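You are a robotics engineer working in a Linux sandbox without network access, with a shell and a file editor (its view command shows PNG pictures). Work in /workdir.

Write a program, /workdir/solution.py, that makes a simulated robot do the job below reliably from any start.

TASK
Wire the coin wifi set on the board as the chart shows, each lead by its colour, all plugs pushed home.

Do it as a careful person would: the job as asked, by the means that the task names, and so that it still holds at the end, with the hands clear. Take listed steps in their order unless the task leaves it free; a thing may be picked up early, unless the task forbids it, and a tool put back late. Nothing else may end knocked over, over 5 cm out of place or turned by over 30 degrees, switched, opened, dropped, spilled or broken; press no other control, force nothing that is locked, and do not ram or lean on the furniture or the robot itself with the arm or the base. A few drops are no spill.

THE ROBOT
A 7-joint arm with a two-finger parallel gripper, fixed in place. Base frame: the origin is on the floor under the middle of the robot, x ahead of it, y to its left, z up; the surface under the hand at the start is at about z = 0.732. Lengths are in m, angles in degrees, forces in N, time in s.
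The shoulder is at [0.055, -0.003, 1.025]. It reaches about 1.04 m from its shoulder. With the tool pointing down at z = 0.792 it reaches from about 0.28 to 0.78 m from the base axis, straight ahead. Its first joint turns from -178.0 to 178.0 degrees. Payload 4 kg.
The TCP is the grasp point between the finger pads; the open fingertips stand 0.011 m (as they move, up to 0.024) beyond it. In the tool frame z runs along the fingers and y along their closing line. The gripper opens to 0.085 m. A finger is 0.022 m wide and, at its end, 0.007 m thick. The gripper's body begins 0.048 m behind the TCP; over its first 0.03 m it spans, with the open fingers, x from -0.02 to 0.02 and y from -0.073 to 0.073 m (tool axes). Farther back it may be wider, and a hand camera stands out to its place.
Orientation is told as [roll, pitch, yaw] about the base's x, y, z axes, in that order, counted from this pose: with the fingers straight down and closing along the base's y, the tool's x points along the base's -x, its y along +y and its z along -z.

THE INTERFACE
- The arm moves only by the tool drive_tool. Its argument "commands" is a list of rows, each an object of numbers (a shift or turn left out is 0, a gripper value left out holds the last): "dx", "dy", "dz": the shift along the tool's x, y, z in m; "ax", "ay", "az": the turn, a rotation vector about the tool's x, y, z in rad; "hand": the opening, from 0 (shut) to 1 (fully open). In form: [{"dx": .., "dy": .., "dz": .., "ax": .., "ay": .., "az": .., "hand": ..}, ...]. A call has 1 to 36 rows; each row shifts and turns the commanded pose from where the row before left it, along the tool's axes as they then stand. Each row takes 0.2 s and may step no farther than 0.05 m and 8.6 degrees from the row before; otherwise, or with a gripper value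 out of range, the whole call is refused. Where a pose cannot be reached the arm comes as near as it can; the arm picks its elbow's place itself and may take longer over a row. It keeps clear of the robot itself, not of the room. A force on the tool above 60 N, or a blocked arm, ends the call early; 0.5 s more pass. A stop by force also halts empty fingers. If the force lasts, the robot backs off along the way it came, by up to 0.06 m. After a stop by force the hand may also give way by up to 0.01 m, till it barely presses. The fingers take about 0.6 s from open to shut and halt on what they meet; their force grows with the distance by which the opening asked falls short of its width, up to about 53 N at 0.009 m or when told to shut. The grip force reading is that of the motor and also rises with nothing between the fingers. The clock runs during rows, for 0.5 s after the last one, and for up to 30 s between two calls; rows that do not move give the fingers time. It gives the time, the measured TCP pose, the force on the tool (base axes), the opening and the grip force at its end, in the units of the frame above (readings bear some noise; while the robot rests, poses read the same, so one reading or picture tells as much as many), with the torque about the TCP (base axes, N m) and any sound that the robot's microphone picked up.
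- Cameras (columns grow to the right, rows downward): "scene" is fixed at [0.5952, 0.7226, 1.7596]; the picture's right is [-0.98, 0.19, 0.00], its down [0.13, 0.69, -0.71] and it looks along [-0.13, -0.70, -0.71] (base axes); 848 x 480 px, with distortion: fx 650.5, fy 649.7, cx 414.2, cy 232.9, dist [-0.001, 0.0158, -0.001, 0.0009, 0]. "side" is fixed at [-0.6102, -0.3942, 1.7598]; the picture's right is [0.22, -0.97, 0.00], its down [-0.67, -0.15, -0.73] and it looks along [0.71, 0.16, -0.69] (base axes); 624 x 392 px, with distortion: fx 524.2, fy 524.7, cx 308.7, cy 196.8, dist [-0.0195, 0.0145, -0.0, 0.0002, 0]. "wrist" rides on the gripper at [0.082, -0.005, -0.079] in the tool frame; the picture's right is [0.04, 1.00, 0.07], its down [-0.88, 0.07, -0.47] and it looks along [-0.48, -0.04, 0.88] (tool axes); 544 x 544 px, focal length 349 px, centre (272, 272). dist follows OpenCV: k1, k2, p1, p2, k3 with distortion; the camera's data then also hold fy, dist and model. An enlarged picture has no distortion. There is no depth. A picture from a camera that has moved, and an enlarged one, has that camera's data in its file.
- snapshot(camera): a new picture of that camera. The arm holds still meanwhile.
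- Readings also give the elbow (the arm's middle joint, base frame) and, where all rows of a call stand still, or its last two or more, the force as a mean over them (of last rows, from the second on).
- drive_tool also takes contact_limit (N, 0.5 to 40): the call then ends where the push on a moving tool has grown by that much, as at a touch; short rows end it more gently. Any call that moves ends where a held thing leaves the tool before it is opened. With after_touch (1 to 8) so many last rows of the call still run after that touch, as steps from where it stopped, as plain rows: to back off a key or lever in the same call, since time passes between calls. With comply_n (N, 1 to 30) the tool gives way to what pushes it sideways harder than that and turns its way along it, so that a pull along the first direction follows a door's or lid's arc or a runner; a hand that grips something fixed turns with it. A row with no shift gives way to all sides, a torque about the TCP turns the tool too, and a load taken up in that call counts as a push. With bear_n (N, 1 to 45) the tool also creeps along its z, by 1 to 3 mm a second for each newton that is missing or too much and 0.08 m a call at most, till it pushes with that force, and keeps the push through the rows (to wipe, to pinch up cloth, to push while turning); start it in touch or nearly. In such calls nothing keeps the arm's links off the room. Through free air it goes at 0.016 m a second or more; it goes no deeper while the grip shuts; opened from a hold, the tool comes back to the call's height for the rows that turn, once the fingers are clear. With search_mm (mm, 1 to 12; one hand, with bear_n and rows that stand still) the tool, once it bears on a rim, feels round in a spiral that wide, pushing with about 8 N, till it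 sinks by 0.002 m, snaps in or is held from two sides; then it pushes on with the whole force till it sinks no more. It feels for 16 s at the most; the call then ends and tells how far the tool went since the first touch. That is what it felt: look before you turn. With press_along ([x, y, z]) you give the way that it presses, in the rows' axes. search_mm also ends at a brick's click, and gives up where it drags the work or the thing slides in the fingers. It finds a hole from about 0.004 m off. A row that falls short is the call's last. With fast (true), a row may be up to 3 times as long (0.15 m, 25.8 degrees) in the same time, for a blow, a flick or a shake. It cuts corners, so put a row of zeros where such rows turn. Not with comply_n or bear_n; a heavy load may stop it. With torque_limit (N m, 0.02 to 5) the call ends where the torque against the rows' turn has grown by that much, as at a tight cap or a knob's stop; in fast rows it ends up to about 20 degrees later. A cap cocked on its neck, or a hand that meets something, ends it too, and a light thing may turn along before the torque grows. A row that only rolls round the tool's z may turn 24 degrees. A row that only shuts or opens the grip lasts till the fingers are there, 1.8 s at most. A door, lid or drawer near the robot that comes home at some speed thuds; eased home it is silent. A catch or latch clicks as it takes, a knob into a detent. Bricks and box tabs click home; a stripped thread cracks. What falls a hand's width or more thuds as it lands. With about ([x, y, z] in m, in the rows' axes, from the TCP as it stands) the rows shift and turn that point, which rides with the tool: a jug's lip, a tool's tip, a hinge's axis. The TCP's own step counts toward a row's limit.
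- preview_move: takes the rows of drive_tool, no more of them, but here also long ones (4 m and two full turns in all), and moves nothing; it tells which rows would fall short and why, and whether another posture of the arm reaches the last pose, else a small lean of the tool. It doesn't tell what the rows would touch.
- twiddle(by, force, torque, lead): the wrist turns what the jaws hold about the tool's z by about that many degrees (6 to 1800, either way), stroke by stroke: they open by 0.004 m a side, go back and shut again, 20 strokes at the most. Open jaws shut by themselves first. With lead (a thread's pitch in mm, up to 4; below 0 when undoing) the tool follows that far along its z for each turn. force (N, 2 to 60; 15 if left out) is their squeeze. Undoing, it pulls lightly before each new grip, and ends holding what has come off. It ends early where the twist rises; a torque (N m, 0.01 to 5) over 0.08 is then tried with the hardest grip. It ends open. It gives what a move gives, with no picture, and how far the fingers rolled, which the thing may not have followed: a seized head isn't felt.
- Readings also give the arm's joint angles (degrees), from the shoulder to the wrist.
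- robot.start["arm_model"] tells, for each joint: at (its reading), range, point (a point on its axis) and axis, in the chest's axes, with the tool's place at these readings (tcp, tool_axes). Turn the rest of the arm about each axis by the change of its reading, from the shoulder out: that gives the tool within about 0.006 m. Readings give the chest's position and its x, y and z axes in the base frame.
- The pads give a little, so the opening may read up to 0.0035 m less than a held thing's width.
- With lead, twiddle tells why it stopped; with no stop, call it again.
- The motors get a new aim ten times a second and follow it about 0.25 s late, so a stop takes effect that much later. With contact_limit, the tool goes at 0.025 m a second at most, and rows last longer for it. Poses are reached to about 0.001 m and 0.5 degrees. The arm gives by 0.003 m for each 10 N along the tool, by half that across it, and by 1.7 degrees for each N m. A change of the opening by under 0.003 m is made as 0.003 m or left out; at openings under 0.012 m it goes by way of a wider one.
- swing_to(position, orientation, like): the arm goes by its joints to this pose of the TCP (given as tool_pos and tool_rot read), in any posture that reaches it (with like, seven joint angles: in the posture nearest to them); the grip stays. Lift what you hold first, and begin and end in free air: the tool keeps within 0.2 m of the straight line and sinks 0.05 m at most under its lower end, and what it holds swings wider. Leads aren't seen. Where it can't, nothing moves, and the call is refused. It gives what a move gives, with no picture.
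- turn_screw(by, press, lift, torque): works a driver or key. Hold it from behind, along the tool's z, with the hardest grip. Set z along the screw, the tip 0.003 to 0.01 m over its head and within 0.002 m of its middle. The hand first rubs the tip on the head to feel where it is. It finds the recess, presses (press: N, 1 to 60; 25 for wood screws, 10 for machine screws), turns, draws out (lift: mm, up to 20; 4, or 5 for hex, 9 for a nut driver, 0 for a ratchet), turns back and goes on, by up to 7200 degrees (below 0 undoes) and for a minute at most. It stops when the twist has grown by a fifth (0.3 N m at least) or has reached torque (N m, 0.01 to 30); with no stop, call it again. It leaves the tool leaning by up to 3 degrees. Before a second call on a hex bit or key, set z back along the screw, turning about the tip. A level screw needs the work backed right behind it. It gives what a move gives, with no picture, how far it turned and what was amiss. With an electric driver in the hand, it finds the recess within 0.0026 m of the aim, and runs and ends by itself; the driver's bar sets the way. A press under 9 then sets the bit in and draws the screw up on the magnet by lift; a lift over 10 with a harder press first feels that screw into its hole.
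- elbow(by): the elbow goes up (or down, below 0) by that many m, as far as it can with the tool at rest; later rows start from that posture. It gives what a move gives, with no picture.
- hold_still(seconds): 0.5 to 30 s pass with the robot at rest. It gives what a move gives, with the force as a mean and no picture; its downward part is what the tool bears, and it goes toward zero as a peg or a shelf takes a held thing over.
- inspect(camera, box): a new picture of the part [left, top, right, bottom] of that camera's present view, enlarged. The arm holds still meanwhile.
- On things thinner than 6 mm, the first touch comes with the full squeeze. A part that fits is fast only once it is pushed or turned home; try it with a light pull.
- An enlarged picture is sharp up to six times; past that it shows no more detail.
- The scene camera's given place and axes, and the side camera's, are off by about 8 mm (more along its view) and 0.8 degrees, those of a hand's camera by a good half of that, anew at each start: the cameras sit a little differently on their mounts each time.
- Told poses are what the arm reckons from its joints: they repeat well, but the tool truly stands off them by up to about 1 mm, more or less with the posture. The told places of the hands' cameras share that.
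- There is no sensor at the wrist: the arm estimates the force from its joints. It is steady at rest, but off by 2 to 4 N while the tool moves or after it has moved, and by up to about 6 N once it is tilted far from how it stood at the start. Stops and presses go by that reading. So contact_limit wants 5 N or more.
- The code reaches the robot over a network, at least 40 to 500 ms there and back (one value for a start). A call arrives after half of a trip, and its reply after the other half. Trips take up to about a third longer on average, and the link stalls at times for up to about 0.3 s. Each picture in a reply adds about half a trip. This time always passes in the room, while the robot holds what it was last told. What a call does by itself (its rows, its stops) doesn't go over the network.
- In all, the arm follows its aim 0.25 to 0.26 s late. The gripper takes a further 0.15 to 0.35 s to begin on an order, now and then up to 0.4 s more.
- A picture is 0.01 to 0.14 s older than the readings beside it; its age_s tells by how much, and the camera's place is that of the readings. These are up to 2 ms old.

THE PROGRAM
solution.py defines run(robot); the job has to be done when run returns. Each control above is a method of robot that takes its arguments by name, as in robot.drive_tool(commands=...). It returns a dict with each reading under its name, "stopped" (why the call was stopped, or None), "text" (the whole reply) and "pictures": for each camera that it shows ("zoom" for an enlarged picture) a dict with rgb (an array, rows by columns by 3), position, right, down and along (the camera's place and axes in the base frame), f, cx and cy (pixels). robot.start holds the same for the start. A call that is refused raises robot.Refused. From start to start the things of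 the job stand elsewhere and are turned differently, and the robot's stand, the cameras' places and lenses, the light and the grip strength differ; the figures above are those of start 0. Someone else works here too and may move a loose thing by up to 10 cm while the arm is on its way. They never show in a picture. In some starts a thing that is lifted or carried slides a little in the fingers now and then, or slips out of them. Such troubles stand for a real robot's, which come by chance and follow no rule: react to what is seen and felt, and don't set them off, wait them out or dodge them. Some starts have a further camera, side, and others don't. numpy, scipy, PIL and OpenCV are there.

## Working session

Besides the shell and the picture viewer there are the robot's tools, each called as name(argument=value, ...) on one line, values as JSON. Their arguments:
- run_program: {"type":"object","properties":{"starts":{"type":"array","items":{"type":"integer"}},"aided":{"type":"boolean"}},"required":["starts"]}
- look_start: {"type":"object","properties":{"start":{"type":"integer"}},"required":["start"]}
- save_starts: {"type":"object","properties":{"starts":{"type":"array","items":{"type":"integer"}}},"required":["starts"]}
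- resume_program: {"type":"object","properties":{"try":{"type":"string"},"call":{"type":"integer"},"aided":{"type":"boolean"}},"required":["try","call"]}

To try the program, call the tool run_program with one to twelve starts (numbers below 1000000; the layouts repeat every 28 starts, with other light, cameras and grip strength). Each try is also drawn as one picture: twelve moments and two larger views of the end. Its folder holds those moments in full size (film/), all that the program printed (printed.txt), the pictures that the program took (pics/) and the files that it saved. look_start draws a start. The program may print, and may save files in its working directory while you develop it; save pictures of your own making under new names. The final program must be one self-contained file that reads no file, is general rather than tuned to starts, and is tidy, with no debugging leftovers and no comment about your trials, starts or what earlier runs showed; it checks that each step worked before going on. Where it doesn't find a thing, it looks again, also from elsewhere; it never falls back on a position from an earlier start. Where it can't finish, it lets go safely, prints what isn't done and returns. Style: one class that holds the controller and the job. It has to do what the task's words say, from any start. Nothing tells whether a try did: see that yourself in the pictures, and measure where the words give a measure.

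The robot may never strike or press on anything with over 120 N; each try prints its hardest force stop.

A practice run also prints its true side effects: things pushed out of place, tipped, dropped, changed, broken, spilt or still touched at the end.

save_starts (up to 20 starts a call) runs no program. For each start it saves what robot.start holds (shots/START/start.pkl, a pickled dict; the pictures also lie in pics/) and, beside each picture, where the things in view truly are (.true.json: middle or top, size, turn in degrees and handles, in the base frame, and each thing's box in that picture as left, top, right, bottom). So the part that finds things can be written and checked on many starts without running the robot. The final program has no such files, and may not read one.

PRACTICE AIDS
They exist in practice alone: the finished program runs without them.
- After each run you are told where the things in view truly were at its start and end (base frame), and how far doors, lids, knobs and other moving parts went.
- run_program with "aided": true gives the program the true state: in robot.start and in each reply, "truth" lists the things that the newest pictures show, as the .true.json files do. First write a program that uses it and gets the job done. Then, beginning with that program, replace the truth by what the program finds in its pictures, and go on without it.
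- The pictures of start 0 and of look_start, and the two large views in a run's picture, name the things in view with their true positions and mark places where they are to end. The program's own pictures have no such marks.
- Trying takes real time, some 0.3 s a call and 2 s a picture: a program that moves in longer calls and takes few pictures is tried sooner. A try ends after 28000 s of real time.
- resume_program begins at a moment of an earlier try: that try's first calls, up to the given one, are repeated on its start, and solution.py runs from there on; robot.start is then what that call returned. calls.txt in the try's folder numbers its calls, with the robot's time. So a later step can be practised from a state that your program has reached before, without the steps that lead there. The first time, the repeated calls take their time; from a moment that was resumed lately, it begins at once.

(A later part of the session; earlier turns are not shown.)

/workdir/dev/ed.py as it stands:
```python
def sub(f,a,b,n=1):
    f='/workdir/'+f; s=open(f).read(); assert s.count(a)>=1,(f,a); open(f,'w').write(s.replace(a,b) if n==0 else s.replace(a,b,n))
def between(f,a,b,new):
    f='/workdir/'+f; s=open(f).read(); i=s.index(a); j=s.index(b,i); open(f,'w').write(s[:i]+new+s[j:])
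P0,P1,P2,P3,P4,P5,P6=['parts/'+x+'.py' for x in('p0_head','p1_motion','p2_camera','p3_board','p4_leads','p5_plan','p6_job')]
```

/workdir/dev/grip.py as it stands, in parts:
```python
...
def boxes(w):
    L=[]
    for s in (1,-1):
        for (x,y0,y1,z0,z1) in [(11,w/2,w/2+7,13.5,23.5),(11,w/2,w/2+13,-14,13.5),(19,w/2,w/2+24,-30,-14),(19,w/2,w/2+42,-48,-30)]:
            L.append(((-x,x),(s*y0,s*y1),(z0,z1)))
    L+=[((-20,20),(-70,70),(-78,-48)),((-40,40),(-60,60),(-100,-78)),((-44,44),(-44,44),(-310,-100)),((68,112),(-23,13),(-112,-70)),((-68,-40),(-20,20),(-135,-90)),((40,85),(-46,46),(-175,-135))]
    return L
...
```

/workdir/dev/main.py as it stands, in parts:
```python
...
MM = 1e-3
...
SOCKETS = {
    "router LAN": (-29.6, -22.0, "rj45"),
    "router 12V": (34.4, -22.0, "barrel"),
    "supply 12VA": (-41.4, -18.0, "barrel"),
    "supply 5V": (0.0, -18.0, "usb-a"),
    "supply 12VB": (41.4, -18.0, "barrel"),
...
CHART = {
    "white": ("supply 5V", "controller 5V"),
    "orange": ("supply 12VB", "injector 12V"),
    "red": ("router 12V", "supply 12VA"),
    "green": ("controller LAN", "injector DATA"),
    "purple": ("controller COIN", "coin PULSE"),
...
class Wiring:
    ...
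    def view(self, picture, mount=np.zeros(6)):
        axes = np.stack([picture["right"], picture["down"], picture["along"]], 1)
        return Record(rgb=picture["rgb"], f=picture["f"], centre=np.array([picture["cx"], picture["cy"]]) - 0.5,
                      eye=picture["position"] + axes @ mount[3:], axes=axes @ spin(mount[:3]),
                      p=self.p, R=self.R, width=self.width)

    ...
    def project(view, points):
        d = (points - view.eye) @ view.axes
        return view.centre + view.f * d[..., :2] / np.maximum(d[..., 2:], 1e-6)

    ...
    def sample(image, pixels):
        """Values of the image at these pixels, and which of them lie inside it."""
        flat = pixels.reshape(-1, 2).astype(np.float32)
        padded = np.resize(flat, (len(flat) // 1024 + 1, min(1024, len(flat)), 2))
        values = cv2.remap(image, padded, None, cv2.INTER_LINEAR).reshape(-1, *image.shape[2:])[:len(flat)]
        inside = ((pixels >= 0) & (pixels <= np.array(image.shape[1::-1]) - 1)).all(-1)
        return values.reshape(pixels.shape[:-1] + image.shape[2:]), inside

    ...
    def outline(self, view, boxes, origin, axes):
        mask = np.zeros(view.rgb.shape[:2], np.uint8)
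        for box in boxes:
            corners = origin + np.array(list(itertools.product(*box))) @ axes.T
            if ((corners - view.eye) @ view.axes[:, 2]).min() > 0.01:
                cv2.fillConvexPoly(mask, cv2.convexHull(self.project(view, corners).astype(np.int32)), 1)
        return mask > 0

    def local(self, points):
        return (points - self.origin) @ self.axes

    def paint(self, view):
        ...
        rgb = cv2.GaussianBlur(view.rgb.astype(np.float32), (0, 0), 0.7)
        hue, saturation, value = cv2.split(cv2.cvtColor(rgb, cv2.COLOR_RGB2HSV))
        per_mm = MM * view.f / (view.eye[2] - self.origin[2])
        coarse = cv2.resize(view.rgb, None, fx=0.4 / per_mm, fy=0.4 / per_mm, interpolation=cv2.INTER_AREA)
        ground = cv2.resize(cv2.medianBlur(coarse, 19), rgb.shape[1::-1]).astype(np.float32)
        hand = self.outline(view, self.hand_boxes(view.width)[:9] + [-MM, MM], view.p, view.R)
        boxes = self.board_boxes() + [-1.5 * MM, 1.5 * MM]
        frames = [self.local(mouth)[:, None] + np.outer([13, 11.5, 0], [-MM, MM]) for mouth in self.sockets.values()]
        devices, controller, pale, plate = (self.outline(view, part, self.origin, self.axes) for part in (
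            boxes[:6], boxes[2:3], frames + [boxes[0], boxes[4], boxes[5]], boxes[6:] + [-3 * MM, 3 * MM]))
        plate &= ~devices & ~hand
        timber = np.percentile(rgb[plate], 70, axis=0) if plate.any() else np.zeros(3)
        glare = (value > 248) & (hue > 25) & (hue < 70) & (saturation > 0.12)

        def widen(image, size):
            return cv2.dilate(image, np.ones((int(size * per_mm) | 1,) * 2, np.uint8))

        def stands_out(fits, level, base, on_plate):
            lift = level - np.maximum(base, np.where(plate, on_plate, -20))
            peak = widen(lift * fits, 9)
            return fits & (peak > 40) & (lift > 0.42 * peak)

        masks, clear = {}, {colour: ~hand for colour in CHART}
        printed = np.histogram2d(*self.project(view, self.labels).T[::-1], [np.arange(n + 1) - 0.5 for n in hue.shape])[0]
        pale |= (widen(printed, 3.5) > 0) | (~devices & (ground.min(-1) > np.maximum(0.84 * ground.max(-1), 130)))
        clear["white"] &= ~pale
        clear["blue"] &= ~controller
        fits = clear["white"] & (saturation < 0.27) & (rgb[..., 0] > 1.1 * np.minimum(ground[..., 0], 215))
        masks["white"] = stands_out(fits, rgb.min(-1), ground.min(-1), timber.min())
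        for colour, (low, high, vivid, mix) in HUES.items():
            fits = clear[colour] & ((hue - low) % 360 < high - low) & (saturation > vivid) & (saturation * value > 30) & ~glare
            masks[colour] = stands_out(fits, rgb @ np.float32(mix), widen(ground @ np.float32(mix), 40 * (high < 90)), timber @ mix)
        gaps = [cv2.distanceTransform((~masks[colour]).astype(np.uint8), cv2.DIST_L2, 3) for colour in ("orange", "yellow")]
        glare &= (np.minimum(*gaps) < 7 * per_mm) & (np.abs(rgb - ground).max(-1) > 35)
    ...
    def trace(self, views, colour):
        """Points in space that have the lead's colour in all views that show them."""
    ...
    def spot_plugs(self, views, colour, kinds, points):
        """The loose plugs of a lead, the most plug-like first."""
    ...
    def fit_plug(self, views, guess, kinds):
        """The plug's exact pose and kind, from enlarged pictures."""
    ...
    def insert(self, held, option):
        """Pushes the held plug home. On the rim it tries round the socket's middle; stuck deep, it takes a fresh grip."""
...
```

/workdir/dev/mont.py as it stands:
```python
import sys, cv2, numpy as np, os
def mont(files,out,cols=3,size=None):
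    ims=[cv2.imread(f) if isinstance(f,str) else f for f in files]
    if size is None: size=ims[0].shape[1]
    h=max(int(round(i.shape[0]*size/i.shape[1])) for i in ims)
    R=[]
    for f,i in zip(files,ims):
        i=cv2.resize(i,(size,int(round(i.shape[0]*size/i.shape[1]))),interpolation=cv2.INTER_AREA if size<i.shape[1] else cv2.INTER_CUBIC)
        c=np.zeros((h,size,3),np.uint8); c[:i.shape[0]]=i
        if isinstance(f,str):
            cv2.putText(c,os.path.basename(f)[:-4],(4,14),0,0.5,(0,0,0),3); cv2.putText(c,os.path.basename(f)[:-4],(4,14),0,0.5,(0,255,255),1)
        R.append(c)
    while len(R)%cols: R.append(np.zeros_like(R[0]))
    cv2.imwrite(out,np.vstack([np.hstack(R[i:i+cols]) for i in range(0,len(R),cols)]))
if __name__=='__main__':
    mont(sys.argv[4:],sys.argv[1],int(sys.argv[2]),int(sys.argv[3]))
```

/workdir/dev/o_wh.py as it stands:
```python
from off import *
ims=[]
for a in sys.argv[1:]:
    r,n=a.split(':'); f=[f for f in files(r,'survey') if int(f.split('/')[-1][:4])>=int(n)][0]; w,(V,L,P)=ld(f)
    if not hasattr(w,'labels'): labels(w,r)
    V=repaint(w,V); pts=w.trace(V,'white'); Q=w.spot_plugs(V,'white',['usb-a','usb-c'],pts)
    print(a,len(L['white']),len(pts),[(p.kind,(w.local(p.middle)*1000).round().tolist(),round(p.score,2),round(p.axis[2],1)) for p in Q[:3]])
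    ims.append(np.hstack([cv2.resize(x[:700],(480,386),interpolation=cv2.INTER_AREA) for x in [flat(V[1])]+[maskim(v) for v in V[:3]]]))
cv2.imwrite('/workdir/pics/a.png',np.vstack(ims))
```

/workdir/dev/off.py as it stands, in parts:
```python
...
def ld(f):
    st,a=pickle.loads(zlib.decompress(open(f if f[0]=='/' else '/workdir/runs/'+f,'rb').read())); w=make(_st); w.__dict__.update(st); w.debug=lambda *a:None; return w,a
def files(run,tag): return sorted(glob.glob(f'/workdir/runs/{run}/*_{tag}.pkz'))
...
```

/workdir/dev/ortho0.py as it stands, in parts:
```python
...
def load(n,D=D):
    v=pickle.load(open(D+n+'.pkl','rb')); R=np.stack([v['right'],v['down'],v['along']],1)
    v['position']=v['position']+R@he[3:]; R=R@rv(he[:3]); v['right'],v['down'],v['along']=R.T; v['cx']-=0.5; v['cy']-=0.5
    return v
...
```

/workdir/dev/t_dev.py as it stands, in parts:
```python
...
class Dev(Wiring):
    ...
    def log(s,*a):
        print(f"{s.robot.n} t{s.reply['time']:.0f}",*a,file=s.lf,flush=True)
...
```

```bash
cd /workdir && ./lg 015_start7 400 460 230; ls runs/015_start7/ | grep -E "^0(4[0-9][0-9]|5[0-7][0-9])"; python3 dev/mont.py pics/a.png 4 400 runs/015_start7/0444_pre.jpg runs/015_start7/0459_hand.jpg runs/015_start7/052*setback.jpg runs/015_start7/0564_pre.jpg
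```

```text
406 heard drive_tool snap
409 press 0.7:1 2.4:4 4.1:8 5.0:9 8.3:9 9.1:9 top [0.4 0.1 1.9 2 ] end [0.4 0.2 2.1 1.8] 1
412 SEATED red
425 survey 3 green rj45 [-333.3 -274.7 5.8] yaw 129 pitch 1 score 1.00 | green rj45 [-106.7 -275.4 15.8] yaw 5 pitch -39 score 0.83 | green rj45 [-138 -317.4 3.4] yaw 13 pitch 2 score 0.52
434 measure green rj45 [-104.7 -283.3 7.3] yaw 33 pitch -21 roll 63 fit 0.43 
435 plan controller LAN 28 cost 2.10 slant 57 clutter 0.0 open 26 room -1.0 rolls [115.7 95.5] swerve 90 n 41 cam B yz -0.24
444 pre 0.30 [0 0 0.8]
451 grip w 15.2 gap 17.4 dp [-0.9 -0.9 1.1] [0.2 -0.3 0.6]
451 rolled 90.0
459 hand 0.48 w 14.8 [0 -0.6 -0.1] [-0 0.4 0 ] [-19 52 -5 138 6 -66 5.] [0.3 -2.6 -0.2]
0412_state.pkz
0413_seated.jpg
0425_survey.jpg
0425_survey.pkz
0434_measure.jpg
0434_measure.pkz
0435_plan.pkz
0444_pre.jpg
0459_hand.jpg
0459_hand.pkz
0519_state.pkz
0520_setback.jpg
0548_survey.jpg
0548_survey.pkz
0557_measure.jpg
0557_measure.pkz
0558_plan.pkz
0564_pre.jpg
0573_state.pkz
0574_setback.jpg
```

View /workdir/pics/a.png

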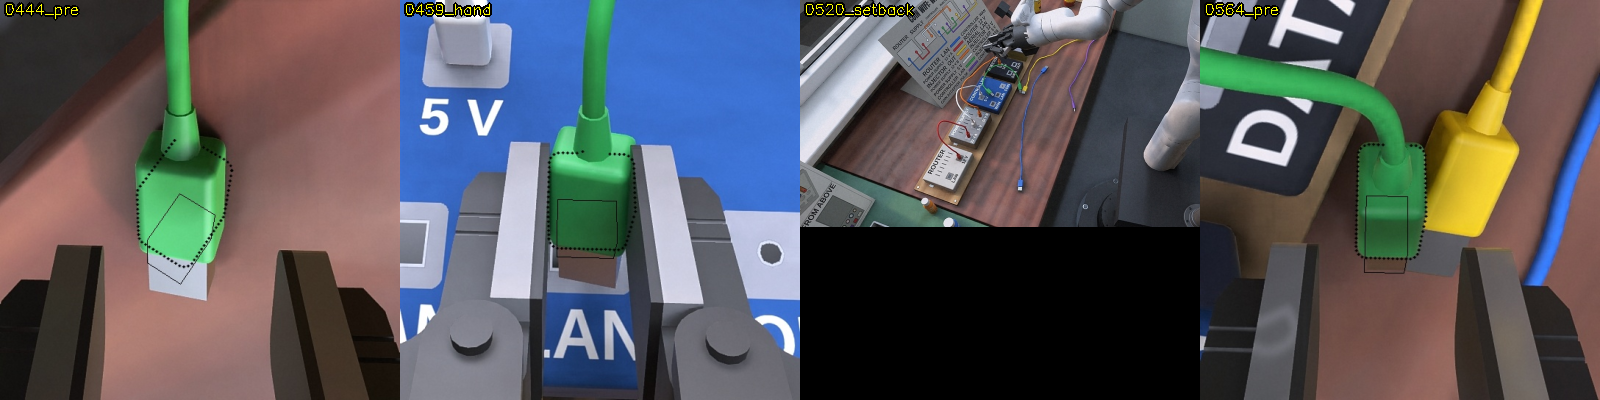

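```bash
cd /workdir/dev && cat > o_refit.py <<'E'
from off import *
F=[]
for f in sorted(glob.glob('/workdir/runs/015_*/*_measure.pkz')):
    w,(V,p)=ld(f); F.append(p.fit)
    if p.fit>0.62: continue
    kinds=sorted({SOCKETS[s][2] for s in CHART[p.colour] if s not in w.seated})
    t=time.time(); G=w.spot_plugs(V,p.colour,kinds,w.trace(V,p.colour))
    Q=[w.fit_plug(V,g,kinds) for g in G[:1]]
    print(f.split('/')[-2][9:],f[-16:-12],p.colour,p.kind,f'{p.fit:.2f}',(w.local(p.middle)*1000).round(),[(round(g.score,2),round(q.fit,2),q.kind,round(np.linalg.norm(q.middle-p.middle)*1000,1),round(np.degrees(np.arccos(np.clip(q.axis@p.axis,-1,1))))) for g,q in zip(G,Q)],round(time.time()-t,1))
print(len(F),np.percentile(F,[5,10,25,50]))
E
python3 o_refit.py | sed 's/np.float64//g'
```

```text
1 0953 yellow rj45 0.16 [430. -90.  -0.] [((1.0), (0.78), 'rj45', (40.1), 22)] 0.3
1 1296 blue rj45 0.17 [ 123. -132.    8.] [((0.96), (0.88), 'rj45', (40.6), 167)] 0.3
1 1305 blue rj45 0.16 [-98. -85.   5.] [((0.56), (0.07), 'rj45', (6.0), 70)] 0.2
12 0302 orange barrel 0.62 [-290. -232.    6.] [((1.0), (0.64), 'barrel', (0.0), 0)] 0.2
15 0087 white usb-c 0.59 [ 288. -107.    4.] [((0.91), (0.6), 'usb-c', (0.0), 0)] 0.4
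2 0151 white usb-c 0.55 [   2. -102.   10.] [((0.92), (0.55), 'usb-c', (0.0), 0)] 0.3
2 0267 white usb-c 0.40 [ 18. -94.  11.] [((0.99), (0.67), 'usb-c', (24.6), 52)] 0.3
2 0316 white usb-c 0.21 [  1. -85.  15.] [((1.0), (0.78), 'usb-c', (29.5), 96)] 0.4
2 0363 white usb-c 0.29 [  4. -79.  17.] [((1.0), (0.76), 'usb-c', (35.6), 100)] 0.3
2 0372 white usb-c 0.13 [-79. -29.  43.] [] 0.0
2 0416 white usb-c 0.28 [  3. -79.  18.] [((1.0), (0.64), 'usb-c', (36.9), 91)] 0.3
2 0425 white usb-c 0.12 [-79. -29.  35.] [] 0.0
2 0434 white usb-c 0.62 [  12. -112.    5.] [((1.0), (0.55), 'usb-c', (0.1), 0)] 0.2
2 0475 white usb-c 0.39 [  4. -79.  17.] [((1.0), (0.76), 'usb-c', (35.5), 100)] 0.3
2 0484 white usb-c 0.13 [-80. -28.  40.] [] 0.0
2 0544 orange barrel 0.46 [  80. -221.    4.] [((1.0), (0.49), 'barrel', (0.4), 0)] 0.1
2 1848 white usb-c 0.57 [-18. -53.  49.] [((0.81), (0.57), 'usb-c', (0.1), 0)] 0.2
20 0088 white usb-c 0.59 [ 267. -193.    4.] [((0.91), (0.6), 'usb-c', (0.0), 1)] 0.3
20 0097 white usb-c 0.23 [ 336. -117.   11.] [((0.65), (0.32), 'usb-a', (4.2), 67)] 0.3
20 0106 white usb-a 0.55 [ 32. -84.   4.] [((0.89), (0.55), 'usb-a', (0.0), 0)] 0.3
3 0087 white usb-a 0.42 [ 135. -211.    6.] [] 0.0
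3 0145 white usb-c 0.24 [ -10. -192.   11.] [] 0.0
3 0154 white usb-c 0.11 [-87. -10.  84.] [((0.54), (0.24), 'usb-c', (10.9), 40)] 0.3
3 0163 white usb-c 0.19 [-55. -28.  62.] [((0.49), (0.19), 'usb-c', (12.3), 24)] 0.2
3 0184 white usb-c 0.15 [-367.  -56.   18.] [((0.63), (0.16), 'usb-c', (1.1), 174)] 0.2
3 0193 white usb-c 0.12 [-85. -65.  12.] [] 0.1
3 0202 white usb-c 0.17 [-54. -25.  60.] [((0.52), (0.23), 'usb-c', (10.4), 17)] 0.3
3 0223 white usb-c 0.20 [-58. -31.  50.] [((0.47), (0.19), 'usb-c', (64.8), 49)] 0.2
3 0232 white usb-c 0.15 [-115.    3.   93.] [((0.61), (0.14), 'usb-c', (27.4), 38)] 0.3
3 0241 white usb-c 0.15 [-86.  -8.  88.] [((0.52), (0.17), 'usb-c', (46.7), 119)] 0.3
3 0282 white usb-c 0.17 [-367.  -56.   18.] [((0.61), (0.07), 'usb-c', (7.1), 55)] 0.2
3 0291 white usb-c 0.07 [-78. -70.  29.] [] 0.0
3 0300 white usb-c 0.16 [-86.  -9.  85.] [((0.52), (0.16), 'usb-c', (41.5), 99)] 0.3
3 0321 white usb-c 0.14 [-15. -58.  33.] [((0.88), (0.58), 'usb-c', (62.4), 65)] 0.3
3 0330 white usb-c 0.22 [-58. -32.  50.] [((0.5), (0.13), 'usb-c', (55.7), 156)] 0.2
3 0339 white usb-c 0.15 [-86.  -8.  89.] [((0.53), (0.06), 'usb-c', (16.4), 132)] 0.3
3 0382 white usb-c 0.18 [-73. -65.  15.] [((0.61), (0.23), 'usb-c', (43.0), 101)] 0.2
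3 0391 white usb-c 0.09 [-366.  -54.   17.] [((0.74), (0.16), 'usb-c', (8.2), 149)] 0.2
3 0400 white usb-c 0.20 [-59. -27.  55.] [((0.5), (0.23), 'usb-c', (58.2), 68)] 0.3
3 0421 white usb-c 0.16 [-94.  -7.  78.] [((0.56), (0.16), 'usb-c', (15.8), 8)] 0.2
3 0430 white usb-c 0.22 [ -10. -192.   11.] [] 0.0
3 0439 white usb-c 0.15 [-16. -58.  33.] [((0.84), (0.62), 'usb-c', (62.8), 61)] 0.3
3 0483 white usb-c 0.08 [-86. -72.  36.] [((0.47), (0.17), 'usb-c', (55.5), 137)] 0.2
3 0492 white usb-c 0.10 [-368.  -52.   15.] [((0.75), (0.15), 'usb-c', (8.3), 107)] 0.2
3 0501 white usb-c 0.17 [-73. -65.  16.] [((0.51), (0.14), 'usb-c', (40.8), 130)] 0.2
3 0522 white usb-c 0.10 [-108.   -0.   83.] [((0.5), (0.1), 'usb-c', (9.8), 6)] 0.3
3 0531 white usb-c 0.23 [ -10. -192.   11.] [((0.53), (0.26), 'usb-c', (5.8), 87)] 0.2
3 0540 white usb-c 0.22 [-61. -30.  55.] [((0.51), (0.17), 'usb-c', (43.7), 72)] 0.2
3 0585 white usb-c 0.14 [-367.  -57.   18.] [((0.62), (0.17), 'usb-c', (3.8), 8)] 0.2
3 0594 white usb-c 0.10 [-74. -69.  28.] [] 0.0
3 0603 white usb-c 0.15 [-86.  -8.  89.] [((0.52), (0.1), 'usb-c', (13.0), 139)] 0.3
3 0624 white usb-c 0.13 [  11. -100.   14.] [((0.83), (0.56), 'usb-c', (11.1), 62)] 0.3
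3 0633 white usb-c 0.12 [-103.   -3.   81.] [((0.53), (0.19), 'usb-c', (41.9), 48)] 0.3
3 0642 white usb-c 0.23 [-60. -30.  54.] [((0.5), (0.14), 'usb-c', (50.9), 42)] 0.2
3 0685 white usb-c 0.14 [-78. -70.  28.] [] 0.0
3 0694 white usb-c 0.15 [-86.  -8.  89.] [((0.52), (0.16), 'usb-c', (38.6), 117)] 0.3
3 0703 white usb-c 0.17 [-368.  -56.   20.] [((0.66), (0.23), 'usb-c', (51.0), 143)] 0.2
3 0724 white usb-c 0.29 [  13. -108.   11.] [((0.8), (0.6), 'usb-c', (2.3), 23)] 0.3
3 0733 white usb-c 0.14 [-16. -58.  33.] [((0.85), (0.58), 'usb-c', (63.0), 62)] 0.3
3 0742 white usb-c 0.23 [ -14. -197.    9.] [] 0.0
3 0782 white usb-c 0.11 [-367.  -52.   19.] [((0.74), (0.15), 'usb-c', (7.1), 150)] 0.2
3 0791 white usb-c 0.18 [-54. -25.  60.] [((0.52), (0.23), 'usb-c', (8.5), 17)] 0.3
3 0800 white usb-c 0.12 [-84. -67.  22.] [] 0.0
3 0821 white usb-c 0.10 [-117.    4.   81.] [((0.5), (0.14), 'usb-c', (31.2), 116)] 0.3
3 0830 white usb-c 0.26 [ -13. -196.   19.] [] 0.0
3 0839 white usb-c 0.25 [-59. -31.  52.] [((0.46), (0.08), 'usb-c', (50.4), 95)] 0.2
3 0883 white usb-c 0.52 [-225. -157.    8.] [] 0.0
6 0088 white usb-a 0.57 [ 211. -162.    6.] [] 0.0
6 0148 white usb-c 0.51 [ 12. -91.  12.] [((0.93), (0.51), 'usb-c', (0.1), 1)] 0.3
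6 0242 orange barrel 0.38 [-316.  -93.    5.] [((1.0), (0.39), 'barrel', (0.6), 3)] 0.1
6 0251 orange barrel 0.10 [-119. -159.    2.] [] 0.0
6 0311 orange barrel 0.45 [-201. -108.    6.] [((0.97), (0.39), 'barrel', (0.6), 0)] 0.1
6 0407 orange barrel 0.46 [  98. -126.   10.] [((0.99), (0.45), 'barrel', (0.0), 0)] 0.2
6 0566 red barrel 0.55 [-90. -76.  16.] [((0.97), (0.56), 'barrel', (0.0), 0)] 0.1
6 0695 green rj45 0.58 [109. -89.  20.] [((0.96), (0.58), 'rj45', (0.0), 0)] 0.3
6 0740 green rj45 0.56 [ -96. -170.   16.] [((0.97), (0.56), 'rj45', (0.0), 0)] 0.3
6 0963 yellow rj45 0.58 [ 430. -126.    8.] [((0.78), (0.59), 'rj45', (0.0), 1)] 0.2
6 1212 blue rj45 0.60 [-183. -105.    9.] [((0.99), (0.6), 'rj45', (0.0), 0)] 0.3
7 0322 red barrel 0.61 [-339. -151.    5.] [((1.0), (0.6), 'barrel', (0.0), 0)] 0.1
7 0434 green rj45 0.43 [-105. -283.    7.] [((1.0), (0.88), 'rj45', (2.0), 24)] 0.3
8 0216 orange barrel 0.44 [-327. -196.    6.] [((0.69), (0.44), 'barrel', (0.0), 0)] 0.1
8 0274 orange barrel 0.45 [  95. -198.    8.] [((0.76), (0.45), 'barrel', (0.2), 1)] 0.1
8 0689 yellow rj45 0.53 [  36. -172.    8.] [((0.88), (0.53), 'rj45', (0.1), 0)] 0.2
8 0750 yellow rj45 0.57 [ 282. -191.    8.] [((0.96), (0.57), 'rj45', (0.0), 0)] 0.3
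8 0813 blue rj45 0.16 [-19. -92.   9.] [((0.55), (0.15), 'rj45', (39.4), 12)] 0.3
8 0831 blue rj45 0.17 [  2. -98.   9.] [((1.0), (0.74), 'rj45', (52.3), 164)] 0.3
263 [0.124 0.154 0.458 0.703]
```

```bash
cd /workdir && python3 - <<'E'
import cv2,numpy as np
fs=['runs/015_start6/0242_measure.jpg','runs/015_start6/0311_measure.jpg','runs/015_start8/0216_measure.jpg']
rows=[cv2.imread(f) for f in fs]
rows=[np.hstack([r[130:414,544*k+130:544*k+414] for k in range(3)]) for r in rows]
h=[cv2.resize(cv2.imread(f),(284,284)) for f in ['runs/015_start6/0333_hand.jpg','runs/015_start6/0427_hand.jpg','runs/015_start6/0168_hand.jpg']]
cv2.imwrite('pics/a.png',np.hstack([np.vstack(rows),np.vstack(h)]))
E
```

```text
(no output)
```

View /workdir/pics/a.png

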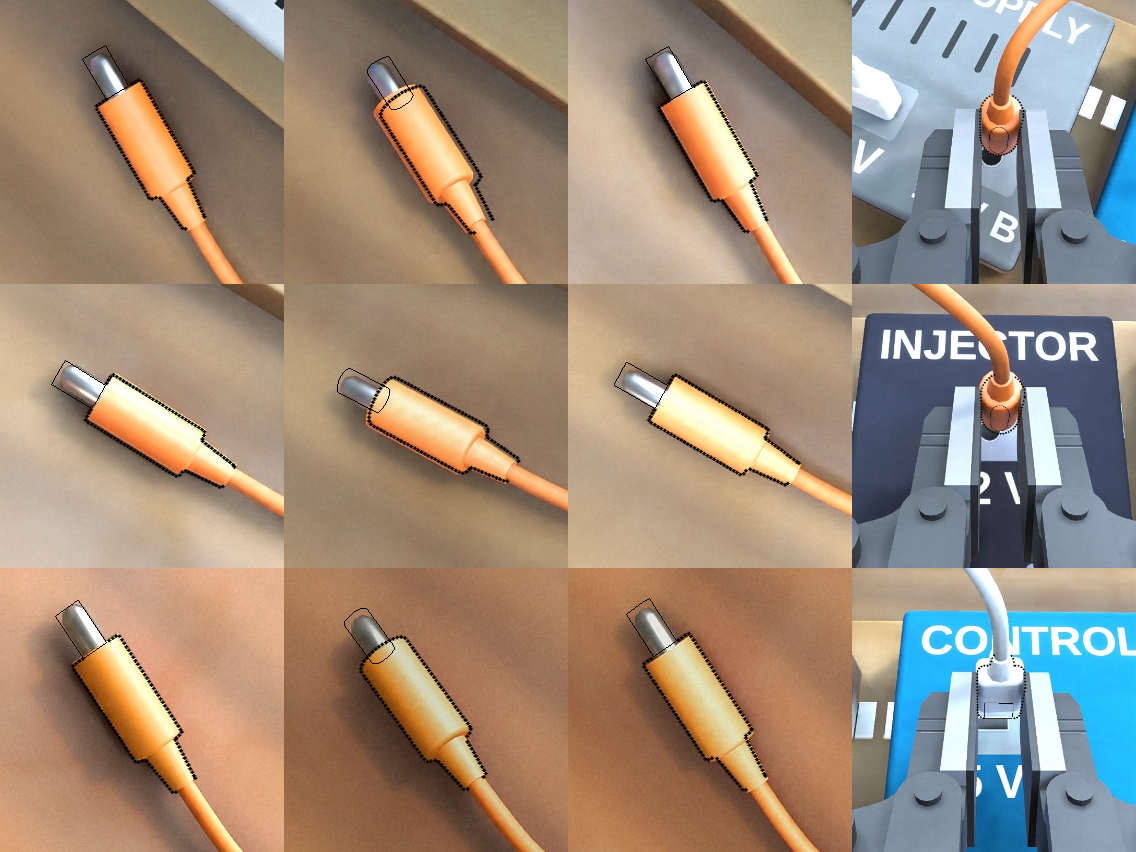

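```bash
cd /workdir && for r in runs/015_*; do echo -n "$r "; grep " board " $r/log.txt | cut -d' ' -f5- | tr -s ' '; done; python3 - <<'E'
import glob,re,numpy as np
np.set_printoptions(suppress=True,precision=2)
for r in sorted(glob.glob('/workdir/runs/015_*')):
    P=[];H=[];D=[]
    for l in open(r+'/log.txt'):
        w=l.split()
        if len(w)>3 and w[2]=='pre' and float(w[3])>0.5: P.append(np.array(re.search(r'\[(.*?)\]',l).group(1).split(),float))
        if len(w)>3 and w[2]=='hand' and float(w[3])>0.4: H.append(np.array(re.search(r'\[(.*?)\]',l).group(1).split(),float))
    print(r[-8:],'pre rms',np.sqrt(np.mean(np.square(P),0)),'mean',np.mean(P,0),'hand rms',np.sqrt(np.mean(np.square(H),0)))
E
ls runs/015_start6/pics | head -50 | tr '\n' ' '; cat runs/015_start6/pics/0*[0-9]_zoom.json | head -40 | tr -d ' \n'; cat dev/o_cal.py
```

```text
runs/015_start1 [ 505.6 -388.5 728.2] -123.22831728568674 0.9616708823895871 [-3. 2.2 -8.5 0.8 -1.6 -1.9]
runs/015_start12 [ 589. -139.8 727.2] -103.84467768895124 1.000678146960059 [-5.1 -5. 2.5 -2.9 2.6 2.5]
runs/015_start15 [ 622.7 -261.8 725.1] -122.98572527733327 1.002734845803429 [ 2.3 -0.5 -7.6 -4. 0.5 7.6]
runs/015_start2 [ 626.7 -386.6 729.5] -128.31107874389795 0.9548438047537565 [-7. 8.2 4.5 2. 5.3 2.2]
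runs/015_start20 [ 517.4 -519.2 725.7] -136.83393639727635 0.9493260293908118 [-2.6 -3.4 5.1 0.5 0.3 -4.3]
runs/015_start3 [ 459.1 -502.4 728.9] -138.01632622161165 1.0038496309920018 [ -6. -0.2 -12.5 -1. 1.1 5.7]
runs/015_start6 [ 499.8 -383.5 730.6] -135.3121664771798 1.0093141510985848 [ 1.6 -2.2 -5.3 -1.4 2.1 -13.4]
runs/015_start7 [ 630.2 -108.4 725.4] -97.22595302885746 0.9573580951216677 [ 6.1 6. -8.3 1. 0.1 -3.2]
runs/015_start8 [644.2 -93.7 727.4] -96.11804971956934 1.0084214582453432 [-4. -2.7 6. 0.6 0.9 4.7]
5_start1 pre rms [0.48 0.39 0.29] mean [ 0.03 -0.14 -0.07] hand rms [0.41 0.41 0.54]
_start12 pre rms [0.42 0.33 0.11] mean [-0.05 -0.05 -0.03] hand rms [0.39 0.24 0.24]
_start15 pre rms [0.5  0.18 0.07] mean [-0.23 -0.03  0.01] hand rms [0.11 0.52 0.39]
5_start2 pre rms [0.38 0.35 0.1 ] mean [-0.08 -0.16  0.03] hand rms [0.19 0.37 0.46]
_start20 pre rms [0.33 0.37 0.04] mean [-0.14  0.31 -0.02] hand rms [0.15 0.38 0.43]
5_start3 pre rms [0.53 0.17 0.09] mean [-0.43 -0.12 -0.03] hand rms [0.15 0.55 0.44]
5_start6 pre rms [1.08 0.91 0.04] mean [-0.78 -0.46 -0.01] hand rms [0.2  0.33 0.92]
5_start7 pre rms [0.56 0.37 0.23] mean [-0.43  0.04 -0.11] hand rms [0.12 0.35 0.41]
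5_start8 pre rms [0.7  0.4  0.23] mean [ 0.44 -0.32  0.05] hand rms [0.12 0.42 0.36]
000_scene.json 000_scene.png 000_side.json 000_side.png 000_wrist.json 000_wrist.png 006_wrist.json 006_wrist.png 010_wrist.json 010_wrist.png 011_zoom.json 011_zoom.png 012_zoom.json 012_zoom.png 015_wrist.json 015_wrist.png 016_zoom.json 016_zoom.png 017_zoom.json 017_zoom.png 021_wrist.json 021_wrist.png 022_zoom.json 022_zoom.png 023_zoom.json 023_zoom.png 027_wrist.json 027_wrist.png 028_zoom.json 028_zoom.png 029_zoom.json 029_zoom.png 032_wrist.json 032_wrist.png 033_zoom.json 033_zoom.png 034_zoom.json 034_zoom.png 038_wrist.json 038_wrist.png 039_zoom.json 039_zoom.png 040_zoom.json 040_zoom.png 043_wrist.json 043_wrist.png 044_zoom.json 044_zoom.png 045_zoom.json 045_zoom.png {"position":[0.7055,-0.1263,1.0633],"right":[-0.7277,-0.5875,0.3541],"down":[-0.6168,0.7863,0.0368],"along":[-0.3001,-0.1916,-0.9345],"f":896.7,"cx":486.9,"cy":420.6,"age_s":0.031}{"position":[0.7054,-0.1263,1.0634],"right":[-0.7276,-0.5876,0.3539],"down":[-0.6169,0.7862,0.0368],"along":[-0.2999,-0.1915,-0.9346],"f":1056.5,"cx":59.2,"cy":471.3,"age_s":0.021}{"position":[0.5499,-0.1273,1.0618],"right":[-0.3543,-0.9134,0.2006],"down":[-0.9231,0.3072,-0.2313],"along":[0.1496,-0.2672,-0.9519],"f":988.0,"cx":478.5,"cy":551.6,"age_s":0.04}{"position":[0.5499,-0.1274,1.0618],"right":[-0.3543,-0.9134,0.2007],"down":[-0.9231,0.3072,-0.2313],"along":[0.1495,-0.2672,-0.9519],"f":1026.0,"cx":68.0,"cy":347.8,"age_s":0.03}{"position":[0.549,-0.2831,1.0615],"right":[0.153,-0.9787,-0.1369],"down":[-0.976,-0.1279,-0.1766],"along":[0.1553,0.1606,-0.9748],"f":1026.0,"cx":405.4,"cy":625.1,"age_s":0.049}{"position":[0.549,-0.283,1.0615],"right":[0.153,-0.9787,-0.1368],"down":[-0.976,-0.1279,-0.1764],"along":[0.1551,0.1605,-0.9748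],"f":919.9,"cx":140.7,"cy":262.6,"age_s":0.039}{"position":[0.5096,-0.3211,1.0624],"right":[-0.2765,-0.8871,0.3697],"down":[-0.8947,0.378,0.2381],"along":[-0.3509,-0.2649,-0.8981],"f":889.2,"cx":439.7,"cy":516.8,"age_s":0.024}{"position":[0.5096,-0.3211,1.0624],"right":[-0.2765,-0.8871,0.3697],"down":[-0.8947,0.378,0.238],"along":[-0.3509,-0.2649,-0.8981],"f":1056.5,"cx":115.8,"cy":369.0,"age_s":0.037}{"position":[0.3747,-0.3409,1.062],"right":[-0.7266,-0.687,-0.0088],"down":[-0.6734,0.7147,-0.189],"along":[0.1361,-0.1314,-0.982],"f":970.0,"cx":467.3,"cy":442.6,"age_s":0.033}{"position":[0.3747,-0.3409,1.062],"right":[-0.7266,-0.687,-0.0087],"down":[-0.6734,0.7147,-0.1889],"along":[0.136,-0.1314,-0.982],"f":961.3,"cx":73.5,"cy":448.4,"age_s":0.046}{"position":[0.3513,-0.4749,1.0614],"right":[-0.9113,-0.2086,-0.3551],"down":[-0.3097,0.9155,0.2568],"along":[0.2715,0.3441,-0.8988],"f":1056.5,"cx":436.3,"cy":360.9,"age_s":0.046}{"position":[0.3513,-0.4749,1.0614],"right":[-0.9113,-0.2087,-0.3551],"down":[-0.3097,0.9155,0.2567],"along":[0.2715,0.344,-0.8989],"f":881.9,"cx":121.4,"cy":526.0,"age_s":0.026}{"position":[0.3507,-0.4767,1.0626],"right":[-0.9794,0.1384,0.1469],"down":[0.1118,0.978,-0.1758],"along":[-0.168,-0.1557,-0.9734],"f":936.0,"cx":369.8,"cy":312.6,"age_s":0.046}{"position":[0.3507,-0.4767,1.0626],"right":[-0.9794,0.1384,0.147],"down":[0.1118,0.978,-0.1757],"along":[-0.1681,-0.1556,-0.9734],"f":1016.2,"cx":165.8,"cy":575.1,"age_s":0.026}{"position":[0.1949,-0.4757,1.0621],"right":[-0.9142,-0.3633,-0.1793],"down":[-0.3186,0.9182,-0.2354],"along":[0.2501,-0.1581,-0.9552],"f":1016.2,"cx":432.6,"cy":380.8,"age_s":0.041}{"position":[0.1949,-0.4757,1.0621],"right":[-0.9143,-0.3632,-0.1793],"down":[-0.3186,0.9182,-0.2354],"along":[0.2501,-0.1581,-0.9552],"f":997.2,"cx":124.6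,"cy":523.7,"age_s":0.021}{"position":[0.1946,-0.6314,1.0613],"right":[-0.5786,-0.74,-0.3429],"down":[-0.7949,0.6057,0.034],"along":[0.1825,0.2923,-0.9388],"f":1026.0,"cx":428.9,"cy":470.8,"age_s":0.028}{"position":[0.1946,-0.6314,1.0614],"right":[-0.5786,-0.74,-0.3429],"down":[-0.7949,0.6058,0.034],"along":[0.1825,0.2922,-0.9388],"f":912.0,"cx":113.9,"cy":420.8,"age_s":0.041}{"position":[0.1243,-0.5153,1.1509],"right":[-0.7341,-0.5899,-0.3362],"down":[-0.6575,0.7413,0.1349],"along":[0.1697,0.3201,-0.932],"f":692.9,"cx":436.3,"cy":376.2,"age_s":0.034}{"position":[0.1243,-0.5153,1.1509],"right":[-0.7341,-0.5899,-0.3362],"down":[-0.6575,0.7413,0.1349],"along":[0.1697,0.3201,-0.932],"f":570.6,"cx":148.4,"cy":394.2,"age_s":0.033}{"position":[0.2738,-0.6027,1.1507],"right":[-0.7635,-0.6098,-0.2124],"down":[-0.6261,0.6187,0.4747],"along":[-0.1581,0.4954,-0.8541],"f":684.0,"cx":435.9,"cy":388.8,"age_s":0.017}{"position":[0.2736,-0.6026,1.1507],"right":[-0.7635,-0.6097,-0.2126],"down":[-0.6261,0.6187,0.4745],"along":[-0.1578,0.4954,-0.8542],"f":599.5,"cx":128.4,"cy":383.6,"age_s":0.04}{"position":[0.2669,-0.3739,1.1496],"right":[-0.7667,-0.642,0.0051],"down":[-0.6381,0.7628,0.1049],"along":[-0.0712,0.0772,-0.9945],"f":596.1,"cx":413.3,"cy":364.7,"age_s":0.046}{"position":[0.2669,-0.374,1.1496],"right":[-0.7667,-0.642,0.0048],"down":[-0.638,0.7628,0.1051],"along":[-0.0712,0.0775,-0.9945],"f":592.8,"cx":133.0,"cy":392.9,"age_s":0.036}{"position":[0.507,-0.3896,1.1518],"right":[-0.6877,-0.7258,-0.0071],"down":[-0.633,0.595,0.4953],"along":[-0.3553,0.3452,-0.8687],"f":631.4,"cx":437.8,"cy":391.1,"age_s":0.029}{"position":[0.5069,-0.3896,1.1518],"right":[-0.6879,-0.7258,-0.0074],"down":[-0.6332,0.595,0.4951],"along":[-0.355,0.3452,-0.8688],"f":631.4,"cx":106.2,"cy":379.8,"age_s":0.029}{"position":[0.493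,-0.1499,1.1507],"right":[-0.6127,-0.7903,0.0071],"down":[-0.7857,0.6101,0.1027],"along":[-0.0855,0.0573,-0.9947],"f":592.8,"cx":411.0,"cy":400.4,"age_s":0.032}{"position":[0.4931,-0.1497,1.1506],"right":[-0.6124,-0.7905,0.007],"down":[-0.7859,0.6097,0.103],"along":[-0.0857,0.0576,-0.9947],"f":599.5,"cx":128.4,"cy":354.5,"age_s":0.022}{"position":[0.7057,-0.1577,1.1501],"right":[-0.5832,-0.7922,0.1797],"down":[-0.6626,0.5919,0.459],"along":[-0.4699,0.1487,-0.8702],"f":596.1,"cx":413.3,"cy":392.0,"age_s":0.045}{"position":[0.7056,-0.1577,1.1501],"right":[-0.5832,-0.7923,0.1796],"down":[-0.6627,0.5918,0.4589],"along":[-0.4698,0.1487,-0.8702],"f":671.1,"cx":106.1,"cy":372.9,"age_s":0.045}{"position":[0.6366,-0.0083,1.1512],"right":[-0.5554,-0.7554,0.3476],"down":[-0.7611,0.6303,0.1536],"along":[-0.3351,-0.1791,-0.925],"f":570.6,"cx":395.6,"cy":395.6,"age_s":0.019}{"position":[0.6366,-0.0085,1.1511],"right":[-0.5555,-0.7554,0.3475],"down":[-0.7609,0.6304,0.154],"along":[-0.3354,-0.1788,-0.925],"f":697.4,"cx":113.8,"cy":369.8,"age_s":0.028}{"position":[0.2489,-0.3619,1.0396],"right":[-0.9139,-0.3901,0.1121],"down":[-0.391,0.9203,0.0151],"along":[-0.109,-0.0301,-0.9936],"f":1502.9,"cx":275.8,"cy":528.7,"age_s":0.027}{"position":[0.3257,-0.424,1.038],"right":[-0.8893,-0.3767,0.2594],"down":[-0.2991,0.9081,0.2932],"along":[-0.346,0.1831,-0.9202],"f":1524.4,"cx":275.9,"cy":544.0,"age_s":0.024}from off import *
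ims=[]
for i in (1,2,12,15,20):
    D=pickle.load(open(f'runs/007_start{i}/data.pkl','rb')); w=make(D['start']); w.origin,w.axes,w.scale=D['board']
    t=time.time(); w.fit_mount([v for n,v in D['cal']]); w.spot_board([v for n,v in D['cal'] if n is None]); o=w.origin; A=w.axes
    tz=np.median([t['foot_top_z'][0] for t in D['truth'] if 'plug' in t['name']])
    ok=w.fit_board({n:[v for k,v in D['cal'] if k==n] for n in DEVICES})
    print(i,ok,(w.origin-o)@A*1000,w.scale,(w.origin[2]-tz)*1000,time.time()-t); print((w.note[:,:2].T*1000).round(1))
    for v in D['sur']+[v for t,vs in D['close'] for v in vs]: v.eye,v.axes=v.eye+v.axes@w.mount[3:],v.axes@spin(w.mount[:3])
    del D['cal']; w.robot=None; w.reply=None; D['state']=w.__dict__; pickle.dump(D,open(f'dev/d{i}.pkl','wb'))
    if i in (1,12,20): ims+=[vs[0].rgb[:,:,::-1].copy() for t,vs in D['close']]
mont(ims,'pics/a.png',8,220)
```

```bash
cd /workdir/dev && cat > o_fing.py <<'E'
from off import *
rows=[]
for r in sorted(glob.glob('/workdir/runs/015_*')):
    run=r.split('/')[-1]; w,_=ld(files(run,'state')[0])
    j=json.load(open(r+'/pics/000_wrist.json')); j={k:np.array(v) if isinstance(v,list) else v for k,v in j.items()}
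    j['rgb']=cv2.imread(r+'/pics/000_wrist.png'); v0=w.view(j); v=w.view(j,w.mount)
    R=v0.axes@np.linalg.inv(w.eye_axes); p=v0.eye-R@w.eye_offset
    # redraw the plane x=+11mm of the tool frame
    ims=[]
    for s in (-1,1):
        ys=s*0.0425+np.arange(-0.009,0.009,0.0001); zs=np.arange(0.018,0.002,-0.0001)
        P=p+0.011*R[:,0]+ys[None,:,None]*R[:,1]+zs[:,None,None]*R[:,2]
        im=w.sample(v.rgb,w.project(v,P))[0]; im=(255*(im/255)**0.5).astype(np.uint8); im[:,90]=(0,0,255); im[70]=(0,0,255); ims.append(im)
    im=np.hstack(ims); cv2.putText(im,run[9:],(2,14),0,0.5,(0,255,255)); rows.append(im)
cv2.imwrite('/workdir/pics/a.png',np.vstack([np.hstack(rows[i:i+3]) for i in (0,3,6)]))
E
python3 o_fing.py
```

```text
(no output)
```

View /workdir/pics/a.png

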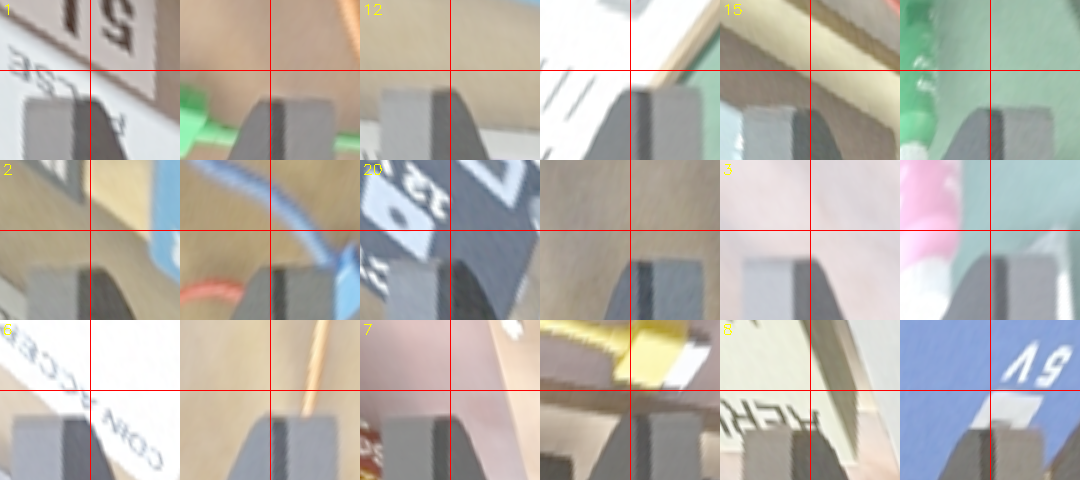

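```bash
cd /workdir/dev && cat > /tmp/o.py <<'E'
import sys; sys.path.insert(0,'/workdir/dev')
from off import *
w,(V,L,P)=ld('015_start3/0136_survey.pkz')
ims=[]
for v in V:
    for t in v.tiles:
        per_mm = MM * t.f / (t.eye[2] - w.origin[2])
        coarse = cv2.resize(t.rgb, None, fx=0.4 / per_mm, fy=0.4 / per_mm, interpolation=cv2.INTER_AREA)
        ground = cv2.resize(cv2.medianBlur(coarse, 19), t.rgb.shape[1::-1]).astype(np.float32)
        im=t.rgb[:,:,::-1].copy()
        for y in range(30,544,70):
            for x in range(10,544,70): cv2.putText(im,str(int(ground[y,x].min())),(x,y),0,0.45,(0,0,255))
        ims.append(im)
cv2.imwrite('/workdir/pics/a.png',np.vstack([np.hstack(ims[0::2]),np.hstack(ims[1::2])]))
E
python3 /tmp/o.py
```

```text
(no output)
```

View /workdir/pics/a.png

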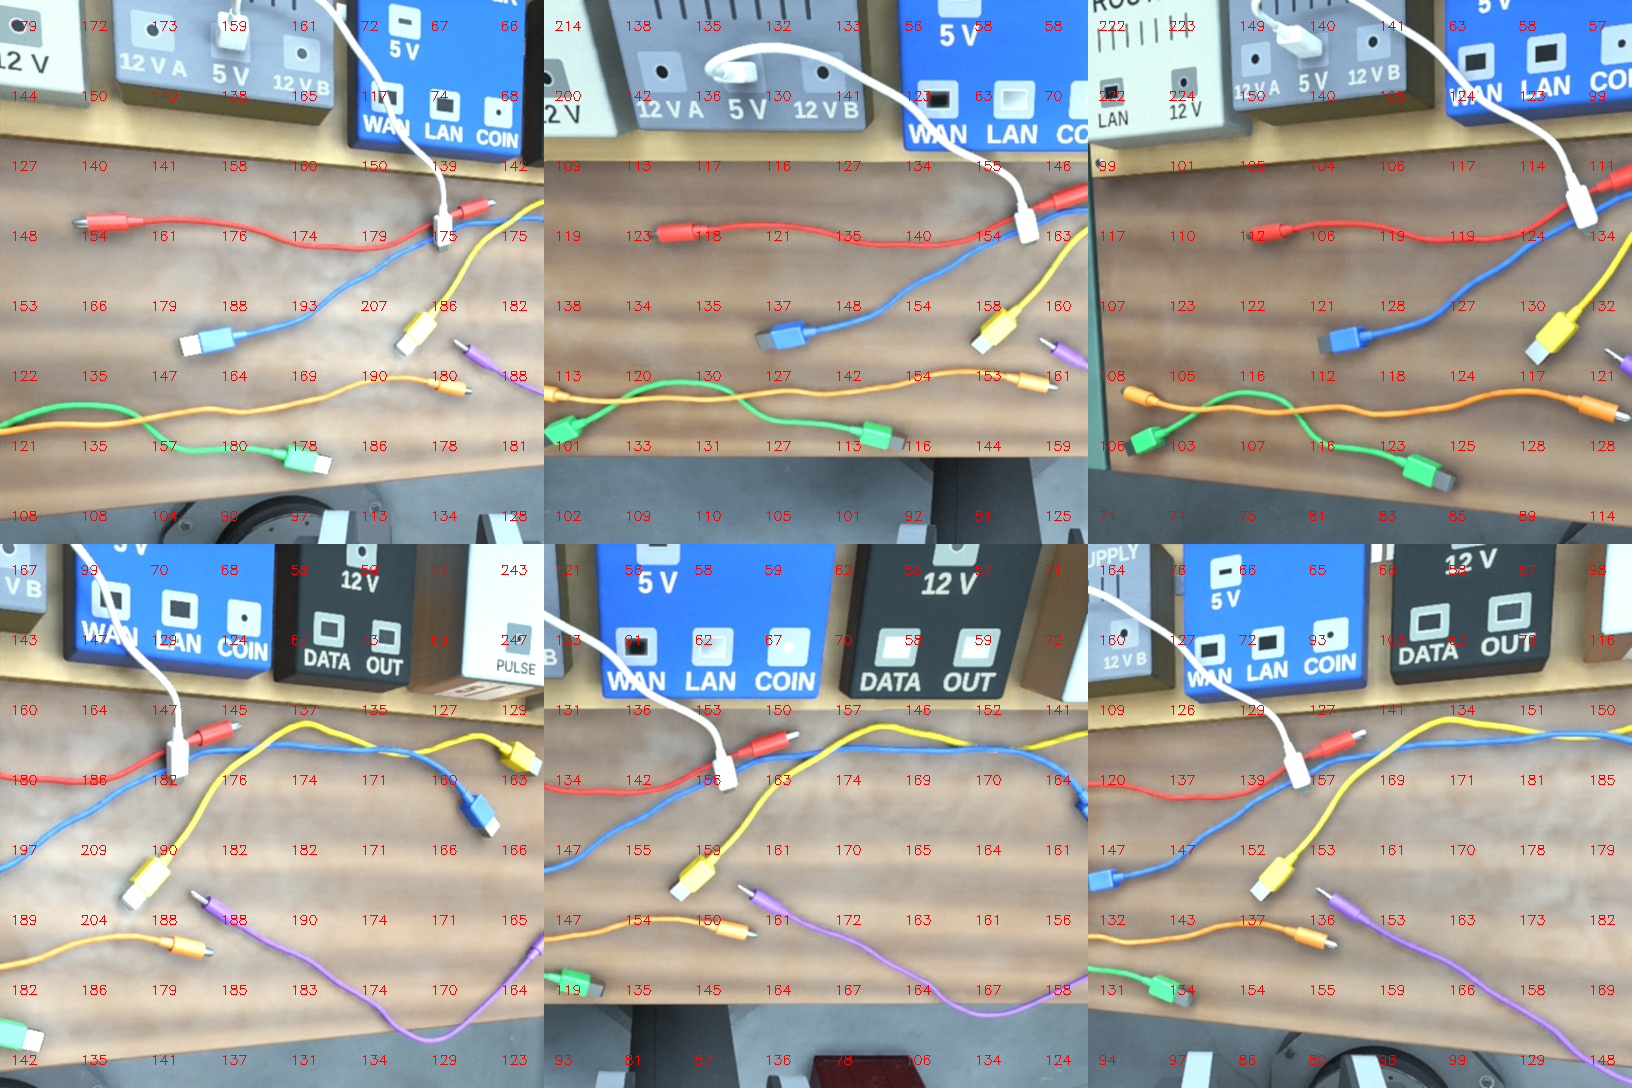

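```bash
cd /workdir/dev && python3 - <<'E'
from ed import *
sub(P4,'''        pale |= (widen(printed, 3.5) > 0) | (~devices & (ground.min(-1) > np.maximum(0.84 * ground.max(-1), 130)))
''','''        pale |= widen(printed, 3.5) > 0
        pale |= ~devices & (ground.min(-1) > np.maximum(0.84 * ground.max(-1), np.where(table, 205, 130)))
''')
sub(P4,'''        devices, controller, pale, plate = (self.outline(view, part, self.origin, self.axes) for part in (
            boxes[:6], boxes[2:3], frames + [boxes[0], boxes[4], boxes[5]], boxes[6:] + [-3 * MM, 3 * MM]))
''','''        strip = [((x, x + 0.11), (-0.31, 0), (0, 0)) for x in np.arange(-0.41, 0.4, 0.11)]
        devices, controller, pale, plate, table = (self.outline(view, part, self.origin, self.axes) for part in (
            boxes[:6], boxes[2:3], frames + [boxes[0], boxes[4], boxes[5]], boxes[6:] + [-3 * MM, 3 * MM], strip))
''')
E
python3 o_wh.py 015_start3:60 015_start3:136 015_start6:60 015_start2:250 015_start20:60 | sed 's/np.float..//g'
```

```text
015_start3:60 3552 9652 [('usb-c', [367.0, -141.0, 4.0], (1.0), (0.0)), ('usb-a', [135.0, -212.0, 6.0], (0.98), (-0.0)), ('usb-c', [317.0, -101.0, 17.0], (0.79), (-0.8))]
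015_start3:136 3744 4462 [('usb-a', [14.0, -110.0, 14.0], (0.98), (-0.4)), ('usb-c', [-11.0, -194.0, 10.0], (0.8), (-0.4)), ('usb-a', [-88.0, -8.0, 83.0], (0.59), (-1.0))]
015_start6:60 10195 10296 [('usb-c', [419.0, -176.0, 6.0], (1.0), (-0.0)), ('usb-a', [212.0, -162.0, 7.0], (1.0), (-0.0)), ('usb-c', [448.0, -127.0, 14.0], (0.75), (-0.8))]
015_start2:250 4132 4249 [('usb-c', [4.0, -114.0, 9.0], (0.98), (-0.2)), ('usb-c', [17.0, -91.0, 11.0], (0.67), (0.2)), ('usb-c', [-72.0, -12.0, 20.0], (0.55), (-0.2))]
015_start20:60 4484 4525 [('usb-c', [268.0, -194.0, 6.0], (1.0), (-0.0)), ('usb-a', [32.0, -84.0, 7.0], (0.81), (0.0)), ('usb-c', [341.0, -118.0, 14.0], (0.68), (-0.8))]
```

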